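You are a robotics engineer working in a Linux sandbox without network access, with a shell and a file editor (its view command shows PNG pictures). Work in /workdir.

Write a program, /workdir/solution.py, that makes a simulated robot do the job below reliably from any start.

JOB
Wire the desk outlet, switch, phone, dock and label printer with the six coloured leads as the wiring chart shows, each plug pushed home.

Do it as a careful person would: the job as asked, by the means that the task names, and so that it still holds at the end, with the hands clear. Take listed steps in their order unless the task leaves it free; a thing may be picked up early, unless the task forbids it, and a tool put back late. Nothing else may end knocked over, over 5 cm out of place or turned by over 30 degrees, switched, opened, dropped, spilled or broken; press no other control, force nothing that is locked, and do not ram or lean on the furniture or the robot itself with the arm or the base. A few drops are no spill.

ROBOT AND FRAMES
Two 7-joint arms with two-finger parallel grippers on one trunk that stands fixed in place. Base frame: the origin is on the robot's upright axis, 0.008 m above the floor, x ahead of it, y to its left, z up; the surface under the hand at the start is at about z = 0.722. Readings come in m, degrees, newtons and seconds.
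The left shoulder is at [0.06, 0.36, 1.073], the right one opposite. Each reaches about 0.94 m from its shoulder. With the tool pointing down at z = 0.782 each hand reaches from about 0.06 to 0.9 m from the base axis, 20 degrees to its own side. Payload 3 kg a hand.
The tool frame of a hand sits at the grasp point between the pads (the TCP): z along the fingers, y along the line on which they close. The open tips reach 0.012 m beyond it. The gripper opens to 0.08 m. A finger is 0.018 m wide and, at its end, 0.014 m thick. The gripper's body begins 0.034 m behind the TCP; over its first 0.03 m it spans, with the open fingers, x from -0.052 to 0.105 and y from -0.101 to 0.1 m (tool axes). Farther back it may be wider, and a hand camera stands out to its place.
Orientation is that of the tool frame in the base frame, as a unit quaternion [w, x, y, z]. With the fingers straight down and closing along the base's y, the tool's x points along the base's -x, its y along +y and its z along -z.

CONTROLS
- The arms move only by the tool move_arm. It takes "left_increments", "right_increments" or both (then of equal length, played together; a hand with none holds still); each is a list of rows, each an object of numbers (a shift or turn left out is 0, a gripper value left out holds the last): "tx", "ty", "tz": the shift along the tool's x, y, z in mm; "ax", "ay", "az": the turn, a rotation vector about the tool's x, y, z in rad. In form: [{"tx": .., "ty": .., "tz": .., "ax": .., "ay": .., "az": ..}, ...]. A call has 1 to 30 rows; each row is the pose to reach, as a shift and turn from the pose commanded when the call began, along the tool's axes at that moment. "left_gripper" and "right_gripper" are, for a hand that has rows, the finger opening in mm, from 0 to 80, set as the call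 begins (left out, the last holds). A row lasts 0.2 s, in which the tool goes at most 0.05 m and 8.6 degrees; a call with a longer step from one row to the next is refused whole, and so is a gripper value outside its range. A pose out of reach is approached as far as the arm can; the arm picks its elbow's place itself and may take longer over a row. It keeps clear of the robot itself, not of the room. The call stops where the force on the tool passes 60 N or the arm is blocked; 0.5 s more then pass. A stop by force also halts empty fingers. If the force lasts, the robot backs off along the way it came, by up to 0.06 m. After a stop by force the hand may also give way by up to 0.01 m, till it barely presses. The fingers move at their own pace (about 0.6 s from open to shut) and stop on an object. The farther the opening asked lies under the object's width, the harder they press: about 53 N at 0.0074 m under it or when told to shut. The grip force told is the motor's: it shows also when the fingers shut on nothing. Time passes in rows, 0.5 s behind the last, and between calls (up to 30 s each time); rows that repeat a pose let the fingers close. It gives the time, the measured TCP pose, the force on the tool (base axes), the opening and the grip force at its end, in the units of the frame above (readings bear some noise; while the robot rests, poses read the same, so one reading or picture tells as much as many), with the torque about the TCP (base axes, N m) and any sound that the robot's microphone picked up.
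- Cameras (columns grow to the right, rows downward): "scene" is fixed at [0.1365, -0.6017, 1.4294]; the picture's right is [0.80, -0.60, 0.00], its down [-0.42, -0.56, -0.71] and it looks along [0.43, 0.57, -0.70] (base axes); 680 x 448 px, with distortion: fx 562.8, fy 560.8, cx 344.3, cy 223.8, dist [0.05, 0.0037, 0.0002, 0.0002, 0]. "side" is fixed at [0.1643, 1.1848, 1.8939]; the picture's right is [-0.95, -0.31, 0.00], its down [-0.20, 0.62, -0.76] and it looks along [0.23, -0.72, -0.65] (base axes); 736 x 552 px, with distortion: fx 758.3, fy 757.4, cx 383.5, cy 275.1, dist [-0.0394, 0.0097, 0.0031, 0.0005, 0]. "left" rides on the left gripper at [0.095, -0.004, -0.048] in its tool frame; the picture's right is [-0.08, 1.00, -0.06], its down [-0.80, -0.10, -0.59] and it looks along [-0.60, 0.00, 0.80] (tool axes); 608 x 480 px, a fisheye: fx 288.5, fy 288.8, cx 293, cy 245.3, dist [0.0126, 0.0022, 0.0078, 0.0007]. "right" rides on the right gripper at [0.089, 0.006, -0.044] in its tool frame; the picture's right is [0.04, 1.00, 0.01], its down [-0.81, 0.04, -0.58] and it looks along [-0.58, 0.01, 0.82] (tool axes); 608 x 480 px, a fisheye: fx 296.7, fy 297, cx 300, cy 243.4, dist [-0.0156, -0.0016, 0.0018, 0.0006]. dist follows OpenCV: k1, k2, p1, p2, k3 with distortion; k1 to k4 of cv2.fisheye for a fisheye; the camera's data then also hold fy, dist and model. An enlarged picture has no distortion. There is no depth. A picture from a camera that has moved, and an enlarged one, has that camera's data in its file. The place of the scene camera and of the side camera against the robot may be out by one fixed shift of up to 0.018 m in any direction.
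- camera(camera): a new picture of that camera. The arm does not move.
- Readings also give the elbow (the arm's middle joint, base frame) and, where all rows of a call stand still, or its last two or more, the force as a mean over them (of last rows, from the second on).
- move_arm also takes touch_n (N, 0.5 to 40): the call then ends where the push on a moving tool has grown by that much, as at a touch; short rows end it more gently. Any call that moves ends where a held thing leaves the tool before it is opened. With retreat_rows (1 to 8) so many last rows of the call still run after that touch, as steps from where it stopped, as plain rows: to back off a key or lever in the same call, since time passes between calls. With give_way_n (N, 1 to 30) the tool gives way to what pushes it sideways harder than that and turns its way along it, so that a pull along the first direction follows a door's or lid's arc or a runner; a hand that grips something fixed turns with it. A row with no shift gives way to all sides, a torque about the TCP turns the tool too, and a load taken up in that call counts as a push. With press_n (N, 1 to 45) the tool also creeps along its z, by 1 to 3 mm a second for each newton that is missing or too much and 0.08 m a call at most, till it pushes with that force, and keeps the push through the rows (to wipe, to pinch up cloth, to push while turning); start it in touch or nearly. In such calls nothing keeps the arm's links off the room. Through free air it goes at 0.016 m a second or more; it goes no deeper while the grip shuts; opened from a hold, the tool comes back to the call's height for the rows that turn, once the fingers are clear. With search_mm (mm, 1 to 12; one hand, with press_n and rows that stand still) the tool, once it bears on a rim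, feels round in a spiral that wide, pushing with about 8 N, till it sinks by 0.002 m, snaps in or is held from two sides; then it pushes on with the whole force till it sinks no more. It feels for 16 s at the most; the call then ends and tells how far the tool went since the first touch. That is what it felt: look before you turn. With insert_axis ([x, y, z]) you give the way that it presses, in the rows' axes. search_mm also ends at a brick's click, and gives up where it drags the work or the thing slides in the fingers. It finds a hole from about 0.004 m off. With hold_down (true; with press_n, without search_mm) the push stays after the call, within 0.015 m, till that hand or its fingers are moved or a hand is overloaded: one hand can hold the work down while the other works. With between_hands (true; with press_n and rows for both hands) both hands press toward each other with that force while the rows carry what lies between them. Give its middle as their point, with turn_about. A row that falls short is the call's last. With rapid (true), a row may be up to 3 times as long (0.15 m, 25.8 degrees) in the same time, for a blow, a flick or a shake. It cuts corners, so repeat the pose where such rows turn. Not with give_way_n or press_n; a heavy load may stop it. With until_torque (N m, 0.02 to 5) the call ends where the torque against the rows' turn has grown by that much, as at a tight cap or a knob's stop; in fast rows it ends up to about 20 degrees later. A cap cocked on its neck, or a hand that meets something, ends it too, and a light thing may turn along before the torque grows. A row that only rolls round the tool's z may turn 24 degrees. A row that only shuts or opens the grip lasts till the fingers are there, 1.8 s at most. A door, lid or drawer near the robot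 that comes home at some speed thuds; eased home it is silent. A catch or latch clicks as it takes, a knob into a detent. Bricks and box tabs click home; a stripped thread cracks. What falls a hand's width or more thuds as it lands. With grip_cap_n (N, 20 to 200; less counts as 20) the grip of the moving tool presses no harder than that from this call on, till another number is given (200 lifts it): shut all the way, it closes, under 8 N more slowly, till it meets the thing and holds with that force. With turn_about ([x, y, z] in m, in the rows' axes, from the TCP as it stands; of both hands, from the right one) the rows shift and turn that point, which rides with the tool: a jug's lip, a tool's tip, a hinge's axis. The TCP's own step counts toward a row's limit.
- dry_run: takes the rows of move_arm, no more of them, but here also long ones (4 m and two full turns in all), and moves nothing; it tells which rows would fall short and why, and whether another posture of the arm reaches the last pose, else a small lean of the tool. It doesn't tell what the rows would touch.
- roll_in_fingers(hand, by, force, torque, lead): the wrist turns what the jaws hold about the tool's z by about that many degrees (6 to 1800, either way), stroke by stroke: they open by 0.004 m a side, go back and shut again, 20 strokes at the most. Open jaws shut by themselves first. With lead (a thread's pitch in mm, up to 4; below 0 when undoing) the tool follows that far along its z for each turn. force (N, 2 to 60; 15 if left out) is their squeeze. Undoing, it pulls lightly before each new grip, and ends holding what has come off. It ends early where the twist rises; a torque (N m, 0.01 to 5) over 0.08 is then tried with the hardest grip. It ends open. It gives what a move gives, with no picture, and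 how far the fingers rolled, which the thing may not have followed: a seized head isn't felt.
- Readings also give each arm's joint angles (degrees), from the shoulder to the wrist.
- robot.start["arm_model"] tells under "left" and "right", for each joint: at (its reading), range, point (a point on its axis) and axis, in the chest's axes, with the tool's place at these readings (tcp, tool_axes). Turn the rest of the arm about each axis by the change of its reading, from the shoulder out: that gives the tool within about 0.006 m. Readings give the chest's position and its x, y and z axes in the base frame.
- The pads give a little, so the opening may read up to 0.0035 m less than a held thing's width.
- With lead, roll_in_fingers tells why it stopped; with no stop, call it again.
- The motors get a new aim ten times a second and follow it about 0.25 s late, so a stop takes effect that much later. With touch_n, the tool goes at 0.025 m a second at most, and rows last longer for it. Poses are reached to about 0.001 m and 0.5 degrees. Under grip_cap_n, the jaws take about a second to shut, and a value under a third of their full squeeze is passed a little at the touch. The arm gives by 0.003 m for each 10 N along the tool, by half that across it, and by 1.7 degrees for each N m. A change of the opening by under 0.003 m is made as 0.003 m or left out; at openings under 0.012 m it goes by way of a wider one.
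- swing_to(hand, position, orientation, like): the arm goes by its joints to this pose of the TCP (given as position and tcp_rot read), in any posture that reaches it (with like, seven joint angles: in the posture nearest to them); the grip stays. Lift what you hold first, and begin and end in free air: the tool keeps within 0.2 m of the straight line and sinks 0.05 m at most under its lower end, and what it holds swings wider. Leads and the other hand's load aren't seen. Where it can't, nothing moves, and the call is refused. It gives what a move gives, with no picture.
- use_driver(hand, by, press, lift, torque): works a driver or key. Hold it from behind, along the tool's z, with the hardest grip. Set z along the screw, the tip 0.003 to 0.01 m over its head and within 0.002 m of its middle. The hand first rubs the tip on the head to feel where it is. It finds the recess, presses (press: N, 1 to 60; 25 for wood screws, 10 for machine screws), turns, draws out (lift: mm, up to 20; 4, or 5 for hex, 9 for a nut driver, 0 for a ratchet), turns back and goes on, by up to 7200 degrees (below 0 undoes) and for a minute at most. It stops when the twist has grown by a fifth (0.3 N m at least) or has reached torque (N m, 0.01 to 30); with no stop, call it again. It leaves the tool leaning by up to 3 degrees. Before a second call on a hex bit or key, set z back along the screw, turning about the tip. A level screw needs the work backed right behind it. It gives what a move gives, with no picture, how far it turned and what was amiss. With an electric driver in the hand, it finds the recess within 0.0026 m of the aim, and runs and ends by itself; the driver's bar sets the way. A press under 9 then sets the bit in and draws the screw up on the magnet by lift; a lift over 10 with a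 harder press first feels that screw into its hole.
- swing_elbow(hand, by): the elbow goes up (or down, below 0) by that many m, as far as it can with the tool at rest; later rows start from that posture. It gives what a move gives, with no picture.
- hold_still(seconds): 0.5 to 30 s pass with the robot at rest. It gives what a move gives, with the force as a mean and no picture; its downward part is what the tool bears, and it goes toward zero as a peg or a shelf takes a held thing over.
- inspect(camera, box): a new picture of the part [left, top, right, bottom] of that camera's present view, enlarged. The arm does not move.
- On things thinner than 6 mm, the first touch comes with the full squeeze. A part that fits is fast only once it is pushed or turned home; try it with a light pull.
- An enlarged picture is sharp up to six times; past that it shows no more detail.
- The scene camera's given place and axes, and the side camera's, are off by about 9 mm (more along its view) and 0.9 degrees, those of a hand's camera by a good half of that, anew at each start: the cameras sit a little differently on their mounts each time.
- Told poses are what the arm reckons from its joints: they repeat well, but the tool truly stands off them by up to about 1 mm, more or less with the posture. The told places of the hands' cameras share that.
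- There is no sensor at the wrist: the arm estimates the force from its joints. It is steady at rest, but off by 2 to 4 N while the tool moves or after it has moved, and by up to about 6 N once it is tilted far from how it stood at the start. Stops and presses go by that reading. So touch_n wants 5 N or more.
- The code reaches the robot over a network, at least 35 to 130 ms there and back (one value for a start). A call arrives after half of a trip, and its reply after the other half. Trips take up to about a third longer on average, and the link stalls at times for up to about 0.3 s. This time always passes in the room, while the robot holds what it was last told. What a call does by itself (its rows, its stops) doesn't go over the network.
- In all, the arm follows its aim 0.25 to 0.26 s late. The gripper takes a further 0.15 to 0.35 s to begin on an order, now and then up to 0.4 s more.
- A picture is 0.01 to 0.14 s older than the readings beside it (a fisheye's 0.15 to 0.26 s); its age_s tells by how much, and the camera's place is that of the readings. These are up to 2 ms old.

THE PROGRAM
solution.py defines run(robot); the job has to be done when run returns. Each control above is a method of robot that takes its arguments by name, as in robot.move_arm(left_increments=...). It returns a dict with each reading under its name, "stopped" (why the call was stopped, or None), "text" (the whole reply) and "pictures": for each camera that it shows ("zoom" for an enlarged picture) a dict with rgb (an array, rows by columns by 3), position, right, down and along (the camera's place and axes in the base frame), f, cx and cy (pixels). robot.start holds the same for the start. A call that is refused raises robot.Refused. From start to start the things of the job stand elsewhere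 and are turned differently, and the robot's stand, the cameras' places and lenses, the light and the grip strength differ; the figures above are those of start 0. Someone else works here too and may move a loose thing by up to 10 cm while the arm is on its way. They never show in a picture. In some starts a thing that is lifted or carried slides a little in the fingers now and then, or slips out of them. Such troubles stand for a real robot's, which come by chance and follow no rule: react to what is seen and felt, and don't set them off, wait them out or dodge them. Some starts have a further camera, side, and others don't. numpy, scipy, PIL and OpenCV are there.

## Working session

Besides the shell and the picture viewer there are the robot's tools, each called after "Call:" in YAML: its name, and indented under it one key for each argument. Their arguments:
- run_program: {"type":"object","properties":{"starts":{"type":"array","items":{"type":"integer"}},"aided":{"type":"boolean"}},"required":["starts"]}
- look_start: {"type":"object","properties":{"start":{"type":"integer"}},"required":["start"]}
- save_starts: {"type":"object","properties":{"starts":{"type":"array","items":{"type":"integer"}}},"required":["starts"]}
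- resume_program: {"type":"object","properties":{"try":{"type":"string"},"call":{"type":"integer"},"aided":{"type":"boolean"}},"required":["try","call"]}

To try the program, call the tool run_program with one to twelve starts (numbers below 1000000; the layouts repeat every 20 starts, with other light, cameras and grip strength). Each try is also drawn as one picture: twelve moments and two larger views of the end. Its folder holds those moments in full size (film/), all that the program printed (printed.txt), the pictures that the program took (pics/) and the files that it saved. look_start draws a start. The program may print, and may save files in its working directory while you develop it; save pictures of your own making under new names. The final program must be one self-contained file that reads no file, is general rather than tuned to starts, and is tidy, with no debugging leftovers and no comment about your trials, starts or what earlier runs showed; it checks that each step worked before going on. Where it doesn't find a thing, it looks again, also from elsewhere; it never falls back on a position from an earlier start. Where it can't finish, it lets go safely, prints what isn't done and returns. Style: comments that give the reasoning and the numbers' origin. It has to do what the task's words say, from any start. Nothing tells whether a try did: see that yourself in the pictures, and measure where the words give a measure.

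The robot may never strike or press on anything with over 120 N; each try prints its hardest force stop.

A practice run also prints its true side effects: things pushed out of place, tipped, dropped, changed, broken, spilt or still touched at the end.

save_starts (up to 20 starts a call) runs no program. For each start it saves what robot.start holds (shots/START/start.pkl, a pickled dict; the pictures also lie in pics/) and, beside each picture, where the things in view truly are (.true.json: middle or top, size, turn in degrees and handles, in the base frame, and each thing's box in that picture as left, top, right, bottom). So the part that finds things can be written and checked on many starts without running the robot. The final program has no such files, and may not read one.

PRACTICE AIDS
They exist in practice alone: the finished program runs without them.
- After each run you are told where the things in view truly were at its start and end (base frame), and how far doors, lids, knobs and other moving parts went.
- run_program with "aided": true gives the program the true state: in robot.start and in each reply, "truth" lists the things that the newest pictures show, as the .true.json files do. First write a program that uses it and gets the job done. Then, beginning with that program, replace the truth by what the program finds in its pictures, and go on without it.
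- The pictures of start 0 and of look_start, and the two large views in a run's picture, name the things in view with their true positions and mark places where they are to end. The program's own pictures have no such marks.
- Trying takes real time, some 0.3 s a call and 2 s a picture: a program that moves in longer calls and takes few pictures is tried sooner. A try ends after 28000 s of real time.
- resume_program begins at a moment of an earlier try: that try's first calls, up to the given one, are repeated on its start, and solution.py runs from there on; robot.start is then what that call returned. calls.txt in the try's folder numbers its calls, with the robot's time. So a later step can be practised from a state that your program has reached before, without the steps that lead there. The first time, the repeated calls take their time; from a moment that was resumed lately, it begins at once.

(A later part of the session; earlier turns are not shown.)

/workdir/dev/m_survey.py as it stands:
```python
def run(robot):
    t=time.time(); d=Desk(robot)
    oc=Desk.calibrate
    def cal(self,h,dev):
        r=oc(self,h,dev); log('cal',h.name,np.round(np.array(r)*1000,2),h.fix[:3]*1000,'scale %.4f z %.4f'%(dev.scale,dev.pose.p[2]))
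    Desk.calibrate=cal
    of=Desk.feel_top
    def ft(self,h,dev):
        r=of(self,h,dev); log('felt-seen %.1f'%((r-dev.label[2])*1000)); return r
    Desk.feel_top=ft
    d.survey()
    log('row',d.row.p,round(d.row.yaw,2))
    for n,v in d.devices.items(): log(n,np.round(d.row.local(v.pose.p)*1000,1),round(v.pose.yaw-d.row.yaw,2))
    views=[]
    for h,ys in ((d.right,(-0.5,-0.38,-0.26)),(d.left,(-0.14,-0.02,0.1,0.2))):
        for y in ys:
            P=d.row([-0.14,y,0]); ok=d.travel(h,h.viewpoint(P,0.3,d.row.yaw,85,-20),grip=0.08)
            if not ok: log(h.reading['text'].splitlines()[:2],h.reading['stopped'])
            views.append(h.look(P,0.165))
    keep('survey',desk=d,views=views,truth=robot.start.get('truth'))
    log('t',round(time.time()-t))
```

```bash
cd /workdir && cat src/d_plugs.py src/g_grasp.py
```

```text
# ------------------------------------------------------------------ the plugs

# In mm at scale 1, from calibrated close views: width, height and corner radius of the body, and
# length, width and height of the nose. A plug's frame lies in the middle of its
# body, x toward the nose and z up.
Shape = namedtuple("Shape", "width height corner nose nose_width nose_height")
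SHAPES = {"net": Shape(15.4, 13.4, 1.3, 12.5, 11.7, 8.1), "usb": Shape(17.0, 10.0, 1.3, 9.0, 12.0, 4.5),
          "power": Shape(12.4, 11.6, 3.0, 9.0, 5.5, 5.5), "audio": Shape(11.4, 10.4, 3.0, 13.3, 3.5, 3.5)}
BODY, BOOT, CORD = 26.6, 8.6, 4.0


def ramp(values, zero, one):
    return np.clip((values - zero) / (one - zero), 0, 1)


@lru_cache(maxsize=8)
def likeness(view, pixel):
    """For each lead's colour, a map from 0 to 1 of how much a picture looks like it."""
    rgb = blur(view.rgb.astype(np.float32), 0.8) + 4
    light = rgb.mean(2)
    # Most of any picture is desk or hand, both grey: the median tint is the camera's cast.
    rgb /= np.median((rgb / light[..., None])[::4, ::4].reshape(-1, 3), 0)
    hue, saturation = hue_and_saturation(rgb)
    vivid = ramp(saturation, 0.22, 0.45)
    maps = {colour: vivid * ramp(abs(wrap(hue - middle)), 36, 24) for colour, middle in HUES.items()}
    # Black and white are judged against the desk round about, as the arms cast wide shadows.
    small = cv2.resize(light, None, fx=pixel / (2 * MM), fy=pixel / (2 * MM), interpolation=cv2.INTER_AREA)
    desk = cv2.resize(cv2.medianBlur(np.clip(small, 0, 255).astype(np.uint8), 23).astype(np.float32), light.shape[::-1])
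    maps["black"] = (1 - vivid) * ramp(light / desk, 0.7, 0.5)
    maps["white"] = (1 - vivid) * ramp(light / desk, 1.02, 1.12)
    # A white cord may be no lighter than the desk, but it is lighter than its own shaded flanks.
    disk = cv2.getStructuringElement(cv2.MORPH_ELLIPSE, (int(6 * MM / pixel) | 1,) * 2)
    ridge = ramp(light / cv2.morphologyEx(light, cv2.MORPH_OPEN, disk), 1.04, 1.1)
    maps["white cord"] = (1 - vivid) * ridge * ramp(light / np.maximum(desk, 0.6 * np.median(desk)), 0.85, 0.95)
    maps["black cord"] = (1 - vivid) * ramp(light / desk, 0.55, 0.4)
    return maps


def rounded_pixel(view, point):
    """A pixel's size in steps of 1.4, so that the maps made for one point serve for others."""
    return 2 ** (round(2 * np.log2(view.pixel_at(point))) / 2)


def likeness_at(view, point):
    return likeness(view, rounded_pixel(view, point))


def plug_kernels(shape, pixel):
    """Filters for a plug seen from above, by heading: body and boot alike, their flanks and the nose not."""
    reach = int(34 / pixel)
    v, u = np.mgrid[-reach:reach + 1, -reach:reach + 1] * pixel
    for angle in range(-180, 180, 6):
        x, y = np.tensordot(turn("z", -angle)[:2, :2], [-v, -u], 1)
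        side, behind = abs(y) - shape.width / 2, -x - BODY / 2
        zones = ((1.0, (abs(x) < BODY / 2 - 1) & (side < -1)),
                 (0.5, (behind > 0) & (behind < BOOT + 5) & (abs(y) < CORD / 2)),
                 (-0.6, (abs(x) < BODY / 2) & (side > 2) & (side < 6)),
                 (-0.5, (behind > 3) & (behind < BOOT + 5) & (abs(y) > 4.5) & (abs(y) < 9)),
                 (-0.6, (x > BODY / 2 + 2) & (x < BODY / 2 + 9) & (abs(y) < 3)))
        yield angle, sum(weight * zone / zone.sum() for weight, zone in zones).astype(np.float32) / 1.5


def spot_plugs(view, sheet, colour, scale):
    """Likely plugs of a colour on a level sheet, as (score, pose), the best first."""
    seen = view.flatten(sheet, likeness_at(view, sheet.centre)[colour], cv2.BORDER_CONSTANT)
    angles, kernels = zip(*plug_kernels(SHAPES[LEADS[colour]], sheet.pixel / MM / scale))
    scores = np.array([cv2.filter2D(seen, -1, kernel) for kernel in kernels])
    best = scores.max(0) * view.shows(sheet.points(), 20 * MM / view.pixel_at(sheet.centre))
    peaks = (best > 0.42) & (best == cv2.dilate(best, np.ones((int(19 * MM / sheet.pixel),) * 2)))
    found = [(best[v, u], Pose(sheet.point((u, v)), turn("z", heading(-sheet.axes[1]) + angles[scores[:, v, u].argmax()])))
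             for v, u in zip(*np.nonzero(peaks))]
    return sorted(found, key=lambda plug: -plug[0])


def rounded_box(size, radius):
    """Points on the corners of a box with round edges."""
    steps = np.array([step for step in itertools.product(range(5), repeat=3) if sum(step) == 4], float)
    corner = np.array(size) / 2 - radius + radius * unit(steps)
    return np.concatenate([corner * signs for signs in itertools.product((-1, 1), repeat=3)])


@lru_cache(maxsize=None)
def plug_parts(colour, scale):
    """Points whose convex hulls are a plug's body, nose, boot and the first bit of its cord."""
    shape, angles = SHAPES[LEADS[colour]], np.radians(np.arange(0, 360, 20))

    def section(x, width, height):
        if width == height:
            return np.c_[np.full(len(angles), x), np.cos(angles) * width / 2, np.sin(angles) * width / 2]
        return np.array([[x, y * width / 2, z * height / 2] for y in (-1, 1) for z in (-1, 1)])

    tip, size = BODY / 2 + shape.nose, np.array([shape.nose_width, shape.nose_height])
    # The last 2 mm of a nose taper; the boot is a cone from 7.3 to 5.2 mm across.
    parts = ([rounded_box((BODY, shape.width, shape.height), shape.corner)],
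             [section(BODY / 2, *size), section(tip - 2, *size), section(tip, *(size - 1.8))],
             [section(-BODY / 2, 7.3, 7.3), section(-BODY / 2 - BOOT, 5.2, 5.2)],
             [section(-BODY / 2 - BOOT, CORD, CORD), section(-BODY / 2 - BOOT - 20, 2 * CORD, 2 * CORD) - 2 * UP])
    return [np.concatenate(part) * scale * MM for part in parts]


def inside_hull(points, corners):
    """How far, in pixels, points lie inside the convex hull of the corners."""
    lines = ConvexHull(corners).equations
    return -(points @ lines[:, :2].T + lines[:, 2]).max(1)


def outline(view, parts, pose, spacing, nose=True):
    """Points along the plug's outline in a view, in its own frame; outward normals; which are on the nose."""
    eye, pixel = pose.local(view.pose.p), view.pixel_at(pose.p)
    pictured, found = [view.project(pose(part)) for part in parts], []
    for index, covers in enumerate(((2, 3), (0,), (0, 3))):
        ring = ConvexHull(pictured[index]).vertices
        ring = np.r_[ring, ring[0]]
        way = np.r_[0, np.cumsum(norm(np.diff(pictured[index][ring], axis=0)))] * pixel
        stations = np.arange(0, way[-1], spacing)
        points = np.array([np.interp(stations, way, values) for values in parts[index][ring].T]).T
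        along = np.diff(parts[index][ring], axis=0)[np.searchsorted(way, stations, "right") - 1]
        uv, shows = view.project(pose(points)), np.full(len(points), nose or index != 1)
        for other in covers:
            shows &= inside_hull(uv, pictured[other]) * pixel < -0.3 * MM
        found.append(np.c_[points, unit(np.cross(along, points - eye)), np.full(len(points), index == 1)][shows])
    found = np.concatenate(found)
    return found[:, :3], found[:, 3:6], found[:, 6] > 0


def edge_evidence(view, colour, points, normals, metal, band, reach):
    """From 0 to 1, how much the picture looks like the plug's rim at steps of band / 2 along the normals."""
    image = edge_layers(view, colour, rounded_pixel(view, points[0]), band)
    along = unit(np.cross(normals, points - view.pose.p))
    lines = points[:, None] + normals[:, None] * np.arange(-reach - 4, reach + 5)[:, None] * band / 2
    strip = np.mean([cv2.remap(image, view.project(lines + along[:, None] * k * 0.4 * MM).astype(np.float32), None,
                               cv2.INTER_LINEAR, borderMode=cv2.BORDER_REPLICATE) for k in (-1, 0, 1)], 0)
    step = norm(strip[:, 3:-5, :3] - strip[:, 5:-3, :3])
    # Weak and strong edges count nearly alike, down to the level of the grain.
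    edge = step / (ndimage.maximum_filter1d(step, 7) + 0.04)
    inner, outer = strip[:, :-8, 3], strip[:, 8:, 3]
    alike = np.where(metal[:, None], 1 - inner, (1 + inner - outer) / 2 * (0.5 + 0.5 * inner))
    # White and black differ so little from desk and fingers that mostly their edges have to tell.
    by_colour = 0.9 if colour in HUES else 0.5
    return edge * (1 - by_colour + by_colour * alike)


@lru_cache(maxsize=12)
def edge_layers(view, colour, pixel, band):
    layers = blur(np.dstack([view.rgb.astype(np.float32), likeness(view, pixel)[colour]]), max(0.4 * band / pixel, 0.5))
    layers[..., :3] = np.log(layers[..., :3] + 12)
    return layers


def fit_plug(views, colour, scale, guess, spread, floor=-np.inf, bands=(2.4, 1.5, 1.0, 0.7), nose=True):
    """The pose whose outline lies best on the edges in the views, and how well, from 0 to 1.

    A cloud of poses round the guess (spread: mm and degrees along its axes) is drawn again and
    again round its best members, while the edges are sought in ever narrower bands (mm)."""
    parts, dice, pose = plug_parts(colour, scale), np.random.default_rng(0), guess
    spread = np.r_[np.array(spread[:3]) * MM, np.radians(spread[3:])]
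    reach, half = 12, parts[0].max(0)
    for band in np.array(bands) * MM:
        tables, slopes = [], []
        for view in views:
            points, normals, metal = outline(view, parts, pose, 2 * bands[-1] * MM, nose)
            tables.append(edge_evidence(view, colour, pose(points), normals @ pose.R.T, metal, band, reach))
            slopes.append(np.c_[normals, np.cross(points, normals)] / (band / 2))
        table, slopes, so_far = np.concatenate(tables).astype(np.float32), np.concatenate(slopes), guess.twist_to(pose)

        def match(twists):
            columns = (twists @ slopes.T + reach).astype(np.float32)
            return cv2.remap(table, columns, np.indices(columns.shape, np.float32)[1], cv2.INTER_LINEAR).mean(1)

        middle, root = np.zeros(6), np.diag(spread * np.sqrt(band / MM / bands[0]))
        for _ in range(8):
            twists = middle + dice.standard_normal((500, 6)) @ root.T
            upward = pose.R[2] + np.cross(pose.R[2], twists[:, 3:])
            sunk = floor - (pose(twists[:, :3])[:, 2] - abs(upward) @ half)
            merit = match(twists) - 0.03 * np.maximum(sunk / MM - 1.5, 0) - 0.004 * norm((so_far + twists) / spread) ** 2
            best = twists[np.argsort(merit)[-30:]]
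            root = np.linalg.cholesky(0.8 * (best - middle).T @ (best - middle) / len(best) + 0.2 * root @ root.T)
            middle = best.mean(0)
        pose = pose.nudged(middle)
    return float(match(middle[None])[0]), pose


Plug = namedtuple("Plug", "colour score pose")
# In three views real plugs fit with 0.6 to 0.8, bends of cord and clutter with 0.4 at most.
GOOD_FIT = 0.5


def find_plugs(views, sheet, colours, scale, floor):
    """The plugs that the first view shows on a sheet near the desk, fitted in all the views."""
    plugs, eye = [], views[0].pose.p
    for colour in colours:
        for likely, guess in spot_plugs(views[0], sheet, colour, scale)[:4]:
            if likely < 0.52:
                break
            fits = []
            for height in (7 * MM, 18 * MM, 29 * MM):
                place = eye + (guess.p - eye) * (floor + height - eye[2]) / (guess.p[2] - eye[2])
                fits.append(fit_plug([view for view in views if view.shows(place, 20)], colour, scale,
                                     Pose(place, guess.R), (3, 3, 5, 25, 10, 10), floor))
                if fits[-1][0] > 0.66:
                    break
            score, pose = max(fits, key=lambda fit: fit[0])
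            if score > GOOD_FIT and all(norm(pose.p - other.pose.p) > 9 * MM for other in plugs):
                plugs.append(Plug(colour, score, pose))
    return plugs


def guess_plugs(view, sheet, colour, scale):
    """What may be plugs on a sheet, by one view: real ones score 0.58 and more, others seldom 0.5."""
    fits = [fit_plug([view], colour, scale, guess, (3, 3, 0.1, 15, 3, 10), bands=(2.4, 1.5, 1.0))
            for likely, guess in spot_plugs(view, sheet, colour, scale)[:7] if likely > 0.52]
    return [Plug(colour, score, pose) for score, pose in fits if score > 0.45]


def box_points(low, high, spacing):
    axes = [np.linspace(a, b, int((b - a) / spacing) + 2) for a, b in zip(low, high)]
    return np.stack(np.meshgrid(*axes), -1).reshape(-1, 3)


def plug_points(plug, scale, margin=0.0):
    """Points that fill a plug's body, and others that fill its nose."""
    shape = SHAPES[LEADS[plug.colour]]
    body, nose = np.array([BODY, shape.width, shape.height]) / 2 + margin, np.array(shape[3:6]) / 2 + margin
    return [plug.pose((box_points(-half, half, 2.0) + [middle, 0, 0]) * scale * MM)
            for half, middle in ((body, 0), (nose, (BODY + shape.nose) / 2))]


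def carve_cords(views, sheet, plugs, scale, floor):
    """By colour, the points over a sheet where every view shows a cord or a plug hiding it."""
    layers = np.array([sheet.points() + UP * (floor + height * MM - sheet.centre[2]) for height in range(2, 46, 2)])
    grid, looks = np.concatenate(layers), 0
    agree = dict.fromkeys(LEADS, True)
    for view in views:
        free = np.ones(view.rgb.shape[:2], np.uint8)
        for part in (plug.pose(part) for plug in plugs for part in plug_parts(plug.colour, scale * 1.08)[:2]):
            cv2.fillConvexPoly(free, cv2.convexHull(view.project(part).astype(np.int32)), 0)
        maps, uv = likeness_at(view, sheet.centre), view.project(grid).astype(np.float32)
        shown = cv2.remap(free, uv, None, cv2.INTER_NEAREST) > 0
        looks = looks + shown
        for colour in LEADS:
            alike = cv2.remap(maps.get(colour + " cord", maps[colour]), uv, None, cv2.INTER_LINEAR) > 0.8
            agree[colour] = agree[colour] & (alike | ~shown)
    cords = {}
    for colour in LEADS:
        # Glints and shadows leave only crumbs; 15 mm of a cord fill some 70 points.
        pieces, _ = ndimage.label((agree[colour] & (looks >= 2)).reshape(layers.shape[:3]), np.ones((3, 3, 3)))
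        cords[colour] = layers[(pieces > 0) & (np.bincount(pieces.ravel())[pieces] > 70)]
    return cords


def follow_cord(points, start):
    """Poses 4 mm apart along a cord, from a pose whose x points along it."""
    way = [start]
    while len(way) < 120:
        x, y, z = way[-1].local(points).T
        # Keeping the direction finds the way through crossings and across hidden stretches.
        onward = (x > 2 * MM) & (x < 25 * MM) & (np.hypot(y, z / 1.5) < 2.5 * MM + 0.35 * x)
        if onward.sum() < 5:
            break
        spot = points[onward & (x < np.sort(x[onward])[4] + 4 * MM)].mean(0)
        ahead = unit(1.5 * way[-1].ahead + unit(spot - way[-1].p))
        way.append(Pose(spot, turn("z", heading(ahead)) @ turn("y", -np.degrees(np.arcsin(ahead[2])))))
    return way


# ------------------------------------------------------------------ choosing a grasp

class Boxes:
    """A set of boxes, each given by a frame and its (x, x, y, y, z, z) bounds in mm."""

    def __init__(self, framed_bounds):
        frames, bounds = zip(*framed_bounds)
        bounds = np.reshape(bounds, (-1, 3, 2)) * MM
        self.middles = np.array([frame(middle) for frame, middle in zip(frames, bounds.mean(2))])
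        self.axes, self.halves = np.array([frame.R.T for frame in frames]), np.ptp(bounds, axis=2) / 2

    def gap_to(self, other):
        """The least gap between one of these and one of those, by separating axes; below 0 they overlap."""
        mine, theirs = np.broadcast_arrays(self.axes[:, None], other.axes[None])
        crossed = np.cross(mine[:, :, :, None], theirs[:, :, None]).reshape(*mine.shape[:2], 9, 3)
        lines = np.concatenate([mine, theirs, unit(crossed + 1e-6)], 2)
        apart = abs(np.einsum("ijkc,ijc->ijk", lines, self.middles[:, None] - other.middles))
        apart -= (abs(lines @ mine.swapaxes(2, 3)) * self.halves[:, None, None]).sum(3)
        apart -= (abs(lines @ theirs.swapaxes(2, 3)) * other.halves[:, None]).sum(3)
        return apart.max(2).min()

    def depth_of(self, points):
        """How deep each point lies in the boxes; below 0 outside."""
        local = np.einsum("iac,nic->nia", self.axes, points[:, None] - self.middles)
        return (self.halves - abs(local)).min(2).max(1)


FINGER_WIDTH, FINGER_THICKNESS = 18 * MM, 14 * MM
# Tool frame, mm, with 2 mm to spare: the gripper's body, the box on its far side, the camera, the wrist.
HAND_PARTS = ((-26, 26, -103, 103, -100, -32), (-54, -26, -32, 32, -85, -36), (76, 108, -24, 24, -85, -36),
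              (-52, 52, -52, 52, -250, -90))


def hand_boxes(pose, opening):
    """The hand at a pose; the fingers' tips have bevelled corners, and their roots are thicker."""
    pad = opening / 2 / MM
    fingers = [(-width, width, side * pad, side * (pad + thick), -34, end)
               for width, thick, end in ((6.5, 14, 12.5), (9.5, 15, 10), (11, 24, -10)) for side in (-1, 1)]
    return Boxes((pose, bounds) for bounds in (*HAND_PARTS, *fingers))


def intrusion(pose, opening, clutter):
    """How far, in mm, clutter reaches into the way of fingers that come down and shut."""
    x, y, z = pose.local(clutter).T
    depth = np.minimum.reduce([FINGER_WIDTH / 2 + MM - abs(x), opening / 2 + FINGER_THICKNESS - abs(y),
                               (TIPS - z) / 2])
    # The mean of the deepest dozen, so that a few stray points don't count.
    return np.sort(np.r_[depth[depth > 0], np.zeros(12)])[-12:].mean() / MM


Grasp = namedtuple("Grasp", "cost crowding pose opening")


def upright(plug, scale):
    """The plug's pose with the roll nearest to level that its socket takes, and its width and height so."""
    shape = SHAPES[LEADS[plug.colour]]
    rolls = (0, 90, 180, 270) if shape.nose_width == shape.nose_height else (0, 180)
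    roll = max(rolls, key=lambda angle: (plug.pose.R @ turn("x", angle))[2, 2])
    return plug.pose @ Pose(R=turn("x", roll)), *np.roll(shape[:2], roll // 90) * scale * MM


def cheapest(hand, options, solids, clutter):
    """Of (cost, tool pose, opening), cheapest first, the best that the hand reaches and has room for."""
    best = None
    for cost, tool, opening in options:
        if best and cost >= best.cost:
            break
        crowding = intrusion(tool, opening, clutter)
        # The wrist turns 166 degrees either way from the arm's direction.
        if ((not best or cost + 1.5 * crowding < best.cost) and hand.stretch(tool) < 0.71
                and abs(wrap(heading(-tool.ahead) - heading(tool.p - hand.shoulder))) < 150
                and hand_boxes(tool, opening).gap_to(solids) > 0.7 * MM
                and hand_boxes(tool @ Pose([0, 0, -0.02]), opening).gap_to(solids) > 0.7 * MM):
            best = Grasp(cost + 1.5 * crowding, crowding, tool, opening)
    return best


def plan_grasp(hand, plug, scale, seat, solids, clutter):
    """The best grasp of a plug with which the hand is clear both here and with the plug in its seat.

    Shutting fingers turn a plug into line with them, so they may stand somewhat askew to it."""
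    pose, width, height = upright(plug, scale)
    yaw, pitch, lying = Rotation.from_matrix(pose.R).as_euler("ZYX", degrees=True)
    holds = []
    for lean, back, short in itertools.product((-10, 0, 8, 15, 22, 30), (-1, 3, 6, 10), (1.3, 3, 4.7, 6.5)):
        # The finger tips end `short` of the plug's underside.
        grip = Pose([-back * MM, 0, TIPS + (short + abs(lean) / 15) * MM - height / 2], tool_axes(0, lean))
        if hand_boxes(seat @ grip, width + 8 * MM).gap_to(solids) > MM and hand.stretch(seat @ grip) < 0.7:
            cost = abs(lean - 8) / 20 + (back - 4) ** 2 / 40 + 8 * (short * MM / height) ** 2
            holds.append((cost + max(hand.stretch(seat @ grip) - 0.65, 0) * 40, grip))
    stances = [(abs(askew) / 12 + abs(roll - lying) / 10 + abs(roll) / 40 + 0.5 * (roll != 0) + (6 - room) / 6,
                Pose(pose.p, turn("z", yaw + askew) @ turn("y", pitch) @ turn("x", roll)),
                width + (2 * room + abs(askew) / 3.5 + abs(roll - lying) / 6) * MM)
               for askew, roll, room in itertools.product((0, -12, 12, -25, 25), (0, lying / 2, lying), (6, 4, 2.5))
               if abs(roll - lying) < 20]
    pairs = sorted(itertools.product(holds, stances), key=lambda pair: pair[0][0] + pair[1][0])
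    return cheapest(hand, ((cost + more, stance @ grip, opening) for (cost, grip), (more, stance, opening) in pairs),
                    solids, clutter)


def plan_pinch(hand, cord, floor, solids, clutter):
    """The best grasp of a cord, given as poses from its plug on: the nearer the plug the better."""
    # Carved from three views, the cord itself comes out about twice as high as wide.
    axis = np.concatenate([spot(np.outer([-6, -3, 0, 3], [MM, 0, 0])) for spot in cord])
    own = cKDTree(axis * [1, 1, 0.5]).query(clutter * [1, 1, 0.5])[0] < 5.5 * MM
    options = [(index / 8 + abs(askew) / 25 + about / 180 + (14 - opening) / 10,
                Pose([*spot.p[:2], max(spot.p[2] - 6 * MM, floor + MM) + TIPS], tool_axes(spot.yaw + 180 + about + askew)),
                (opening + abs(askew) / 3) * MM)
               for index, spot in enumerate(cord)
               for askew, about, opening in itertools.product((0, -20, 20, -40, 40), (0, 180), (14, 10))]
    return cheapest(hand, sorted(options, key=lambda option: option[0]), solids, clutter[~own])


def as_gripped(tool, pose):
    """A plug's pose in the tool's frame once the pads have turned it into line and centred it."""
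    held = tool.inverse() @ pose
    ahead, between = unit(held.ahead * [1, 0, 1]), held.local([0, 0, 0])[0]
    left = unit(np.cross(held.R[:, 2], ahead))
    return Pose((held.p + between * held.ahead) * [1, 0, 1] - between * ahead, np.c_[ahead, left, np.cross(ahead, left)])


def fit_held(view, tool, colour, scale, held):
    """The score and the pose, in the tool's frame, of the plug between the fingers.

    One view from behind tells a shift along the plug, or a tilt, less well than the grasp itself
    did. So these are believed only where they fit clearly better, as after a slip."""
    snug = fit_plug([view], colour, scale, tool @ held, (0.3, 1, 1, 5, 0.5, 0.3), bands=(1.0, 0.6, 0.35, 0.25))
    slipped = max((fit_plug([view], colour, scale, tool @ held @ Pose([shift * MM, 0, 0]), (3, 1.5, 3, 6, 8, 0.3),
                            bands=(1.6, 1.0, 0.6, 0.35, 0.25)) for shift in (-5, 0, 5)), key=lambda fit: fit[0])
    trace("fits", *(a for fit in (snug, slipped) for a in (fit[0], (tool @ held).twist_to(fit[1]) * np.repeat([1000, 57.3], 3))))
    score, pose = slipped if slipped[0] > snug[0] + 0.12 else snug
    held, shape = tool.inverse() @ pose, SHAPES[LEADS[colour]]
    if shape.nose_width == shape.nose_height:
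        # A round nose goes in at any roll, so the hand may stay level.
        held = held @ Pose(R=turn("x", np.degrees(np.arctan2(held.R[1, 2], held.R[1, 1]))))
    return score, held
```

```bash
cd /workdir && cat src/m_survey.py
```

```text
# ------------------------------------------------------------------ getting to know the desk

class Desk:
    """The hands and what they have found out about the desk."""

    def __init__(self, robot):
        self.robot = robot
        reading = robot.hold_still(seconds=0.5)
        self.left, self.right = self.hands = [Hand(robot, name, reading) for name in ("left", "right")]
        self.devices = {name: Device(name) for name in MODELS}
        self.row, self.scale, self.wiring, self.active = None, 1.0, None, self.left

    @property
    def level(self):
        return self.row.p[2]

    def survey(self):
        self.find_switch()
        self.calibrate(self.left, self.devices["SWITCH"])
        self.take_row()
        self.read_wiring()
        for name in ("OUTLET", "PHONE"):
            self.locate(self.left, self.devices[name])
        self.calibrate(self.right, self.devices["DOCK"])
        self.locate(self.right, self.devices["PRINTER"])
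        # The line through the outer screwed-down devices gives the row's direction to 0.1 degrees.
        axes = turn("z", heading(self.devices["OUTLET"].pose.p - self.devices["DOCK"].pose.p) - 90)
        self.row = Pose(self.row.p, axes)
        self.scale = (self.devices["SWITCH"].scale + self.devices["DOCK"].scale) / 2
        for device in self.devices.values():
            device.scale = self.scale
            if not device.model.loose:
                device.pose = Pose(device.pose.p, axes)

    def take_row(self):
        """The screwed-down switch gives the frame of the row, in which the others are sought."""
        switch = self.devices["SWITCH"]
        self.row, self.scale = switch.pose, switch.scale
        for device in self.devices.values():
            device.scale = self.scale
            device.pose = Pose(self.row([0, device.model.place * MM, 0]), self.row.R)

    def find_switch(self):
        """The switch is the one large blue thing; its print confirms it."""
        switch = self.devices["SWITCH"]
        # The desk's height as the job states it; calibration measures it.
        sheet = Sheet.level([0.65, 0, 0.722 + switch.model.height * MM], 0, 1.4, 0.8, 3 * MM)
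        for place in (None, (0.42, 0.2, 1.08), (0.35, 0.35, 1.05), (0.45, 0.13, 1.0)):
            for hand in self.hands:
                if place:
                    hand.move(Pose(np.multiply(place, [1, hand.side, 1]), tool_axes(0)), rest=3)
                top = hand.glance().flatten(sheet, border=cv2.BORDER_CONSTANT) + 3
                hue, saturation = hue_and_saturation(top / np.median(top[top.sum(2) > 60], 0))
                blue = (abs(wrap(hue - HUES["blue"])) < 30) & (saturation > 0.3)
                _, place_on_sheet = peak_of(blur(blue.astype(np.float32), 8))
                spot = sheet.point(place_on_sheet)
                switch.pose = Pose(spot - [0.02, 0, switch.model.height * MM])
                if switch.search(hand.look(spot, 0.11), 0.05, 36, (0.94, 0.97, 1.0, 1.03, 1.06)):
                    return self.take_row()
        raise Stuck("the switch was not found")

    def park(self, hand):
        """Take a hand out of the other's way, back over the desk's front edge."""
        goal = Pose([0.36, 0.44 * hand.side, 1.0], tool_axes(0))
        if norm(hand.aim.p - goal.p) > 0.02:
            hand.move(self.raised(hand.aim), goal, rest=1)

    def raised(self, pose):
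        """High enough for the fingers to pass over the printer's lid, which is 0.10 m high."""
        return pose.shifted(UP * max(self.level + 0.135 - pose.p[2], 0))

    def travel(self, hand, goal, grip):
        """Move an empty hand by a way that passes over the devices, and feel its way down from there."""
        self.park(self.left if hand is self.right else self.right)
        self.active, over = hand, self.raised(goal)
        way = [self.raised(hand.aim), over]
        if abs(wrap(way[0].yaw - over.yaw)) > 120:
            way.insert(1, Pose(way[0].p, tool_axes(0)))
        # Down among the devices the fingers mustn't open.
        if way[0].p[2] > hand.aim.p[2] + 0.03:
            hand.move(way.pop(0))
        if over.p[2] < goal.p[2] + 0.01:
            return hand.move(*way[:-1], goal, rest=3, grip=grip)
        return hand.move(*way, grip=grip) and hand.move(goal, step=5 * MM, rest=3, touch_n=10)

    def spot(self, hand, device, scales=(1.0,)):
        """Find a device by its top, from one side after the other; gives the picture."""
        for yaw, elevation in ((0, 62), (25, 55), (-25, 55), (0, 45)):
            self.travel(hand, hand.viewpoint(device.label, 0.26, self.row.yaw + yaw, elevation, 0), grip=0.08)
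            if device.search(hand.look(device.label, 0.17), 0.11, 45, scales):
                view = hand.look(device.label, 0.08)
                if device.search(view, 0.0, 3, scales):
                    return view
        raise Stuck(f"the {device.name.lower()} was not found")

    def locate(self, hand, device):
        device.fit([device.sight(self.spot(hand, device), device.top)], "xyt")

    def calibrate(self, hand, device):
        """The camera sits some 5 mm off its told place. Views of one fixed print, with the wrist
        turned about all three axes, give that error, and then the desk's height and the scale."""
        scales = (0.94, 0.97, 1.0, 1.03, 1.06)
        self.spot(hand, device, scales)
        views = []
        for distance, yaw, elevation, lean, roll in (
                (0.25, 0, 60, 0, 0), (0.2, 60, 55, 0, 0), (0.22, 0, 55, 0, 24), (0.2, -60, 55, 0, 0),
                (0.22, 0, 55, 0, -24), (0.22, 0, 70, -18, 0), (0.2, 0, 38, 24, 0), (0.18, 28, 38, 8, 0),
                (0.18, -28, 38, 8, 0), (0.17, 0, 42, 0, 0)):
            hand.move(hand.viewpoint(device.label, distance, device.pose.yaw + yaw, elevation, lean, roll), rest=4)
            views.append(hand.look(device.at(8, 0, 45), 0.075))
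        height = None
        for _ in range(2):
            views = [View(view.shot, hand.fix) for view in views]
            sightings = [device.sight(view, device.top) for view in views if device.search(view, 0.02, 3, scales)]
            if len(sightings) < 7:
                raise Stuck(f"the {hand.name} camera could not be calibrated")
            hand.fix, miss = fit_mount(sightings, height)
            device.fit([(View(view.shot, hand.fix), face, marks) for view, face, marks in sightings], "xyzts")
            height, scales = height or self.feel_top(hand, device), (1.0,)
        low = [View(view.shot, hand.fix) for view in views[-4:]]
        misfit = device.fit([device.sight(view, face) for view in low for face in (device.top, device.front)], "xyzts")
        if max(miss, misfit) > MM:
            raise Stuck(f"the {hand.name} camera's calibration doesn't add up")
        return miss, misfit

    def feel_top(self, hand, device):
        """The height of a device's top, by a light touch of the shut fingers on its print."""
        on_top = Pose(device.label + TIPS * UP, tool_axes(device.pose.yaw))
        hand.move(on_top.shifted(0.05 * UP), on_top.shifted(9 * MM * UP), step=0.02, grip=0.004, rest=4)
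        touched = not hand.move(on_top.shifted(-10 * MM * UP), step=MM, touch_n=7, loaded=True)
        height = hand.pose.p[2] - TIPS
        hand.move(on_top.shifted(0.05 * UP), rest=3)
        if not touched:
            raise Stuck(f"the {device.name.lower()} was not felt where it was seen")
        return height

    def read_wiring(self):
        axes = self.row.R @ turn("y", 25) @ [[0, 0, 1], [-1, 0, 0], [0, -1, 0]]
        plane = Pose(self.row([0.215, -0.155, 0.252]), axes)
        for hand, yaw, elevation in ((self.left, -10, 14), (self.left, 0, 22), (self.right, 10, 14)):
            self.travel(hand, hand.viewpoint(plane.p, 0.42, self.row.yaw + yaw, elevation, 30), grip=0.08)
            self.wiring = read_chart(hand.look(plane.p, 0.31), plane)
            if self.wiring:
                return
        raise Stuck("the wiring chart could not be read")
```

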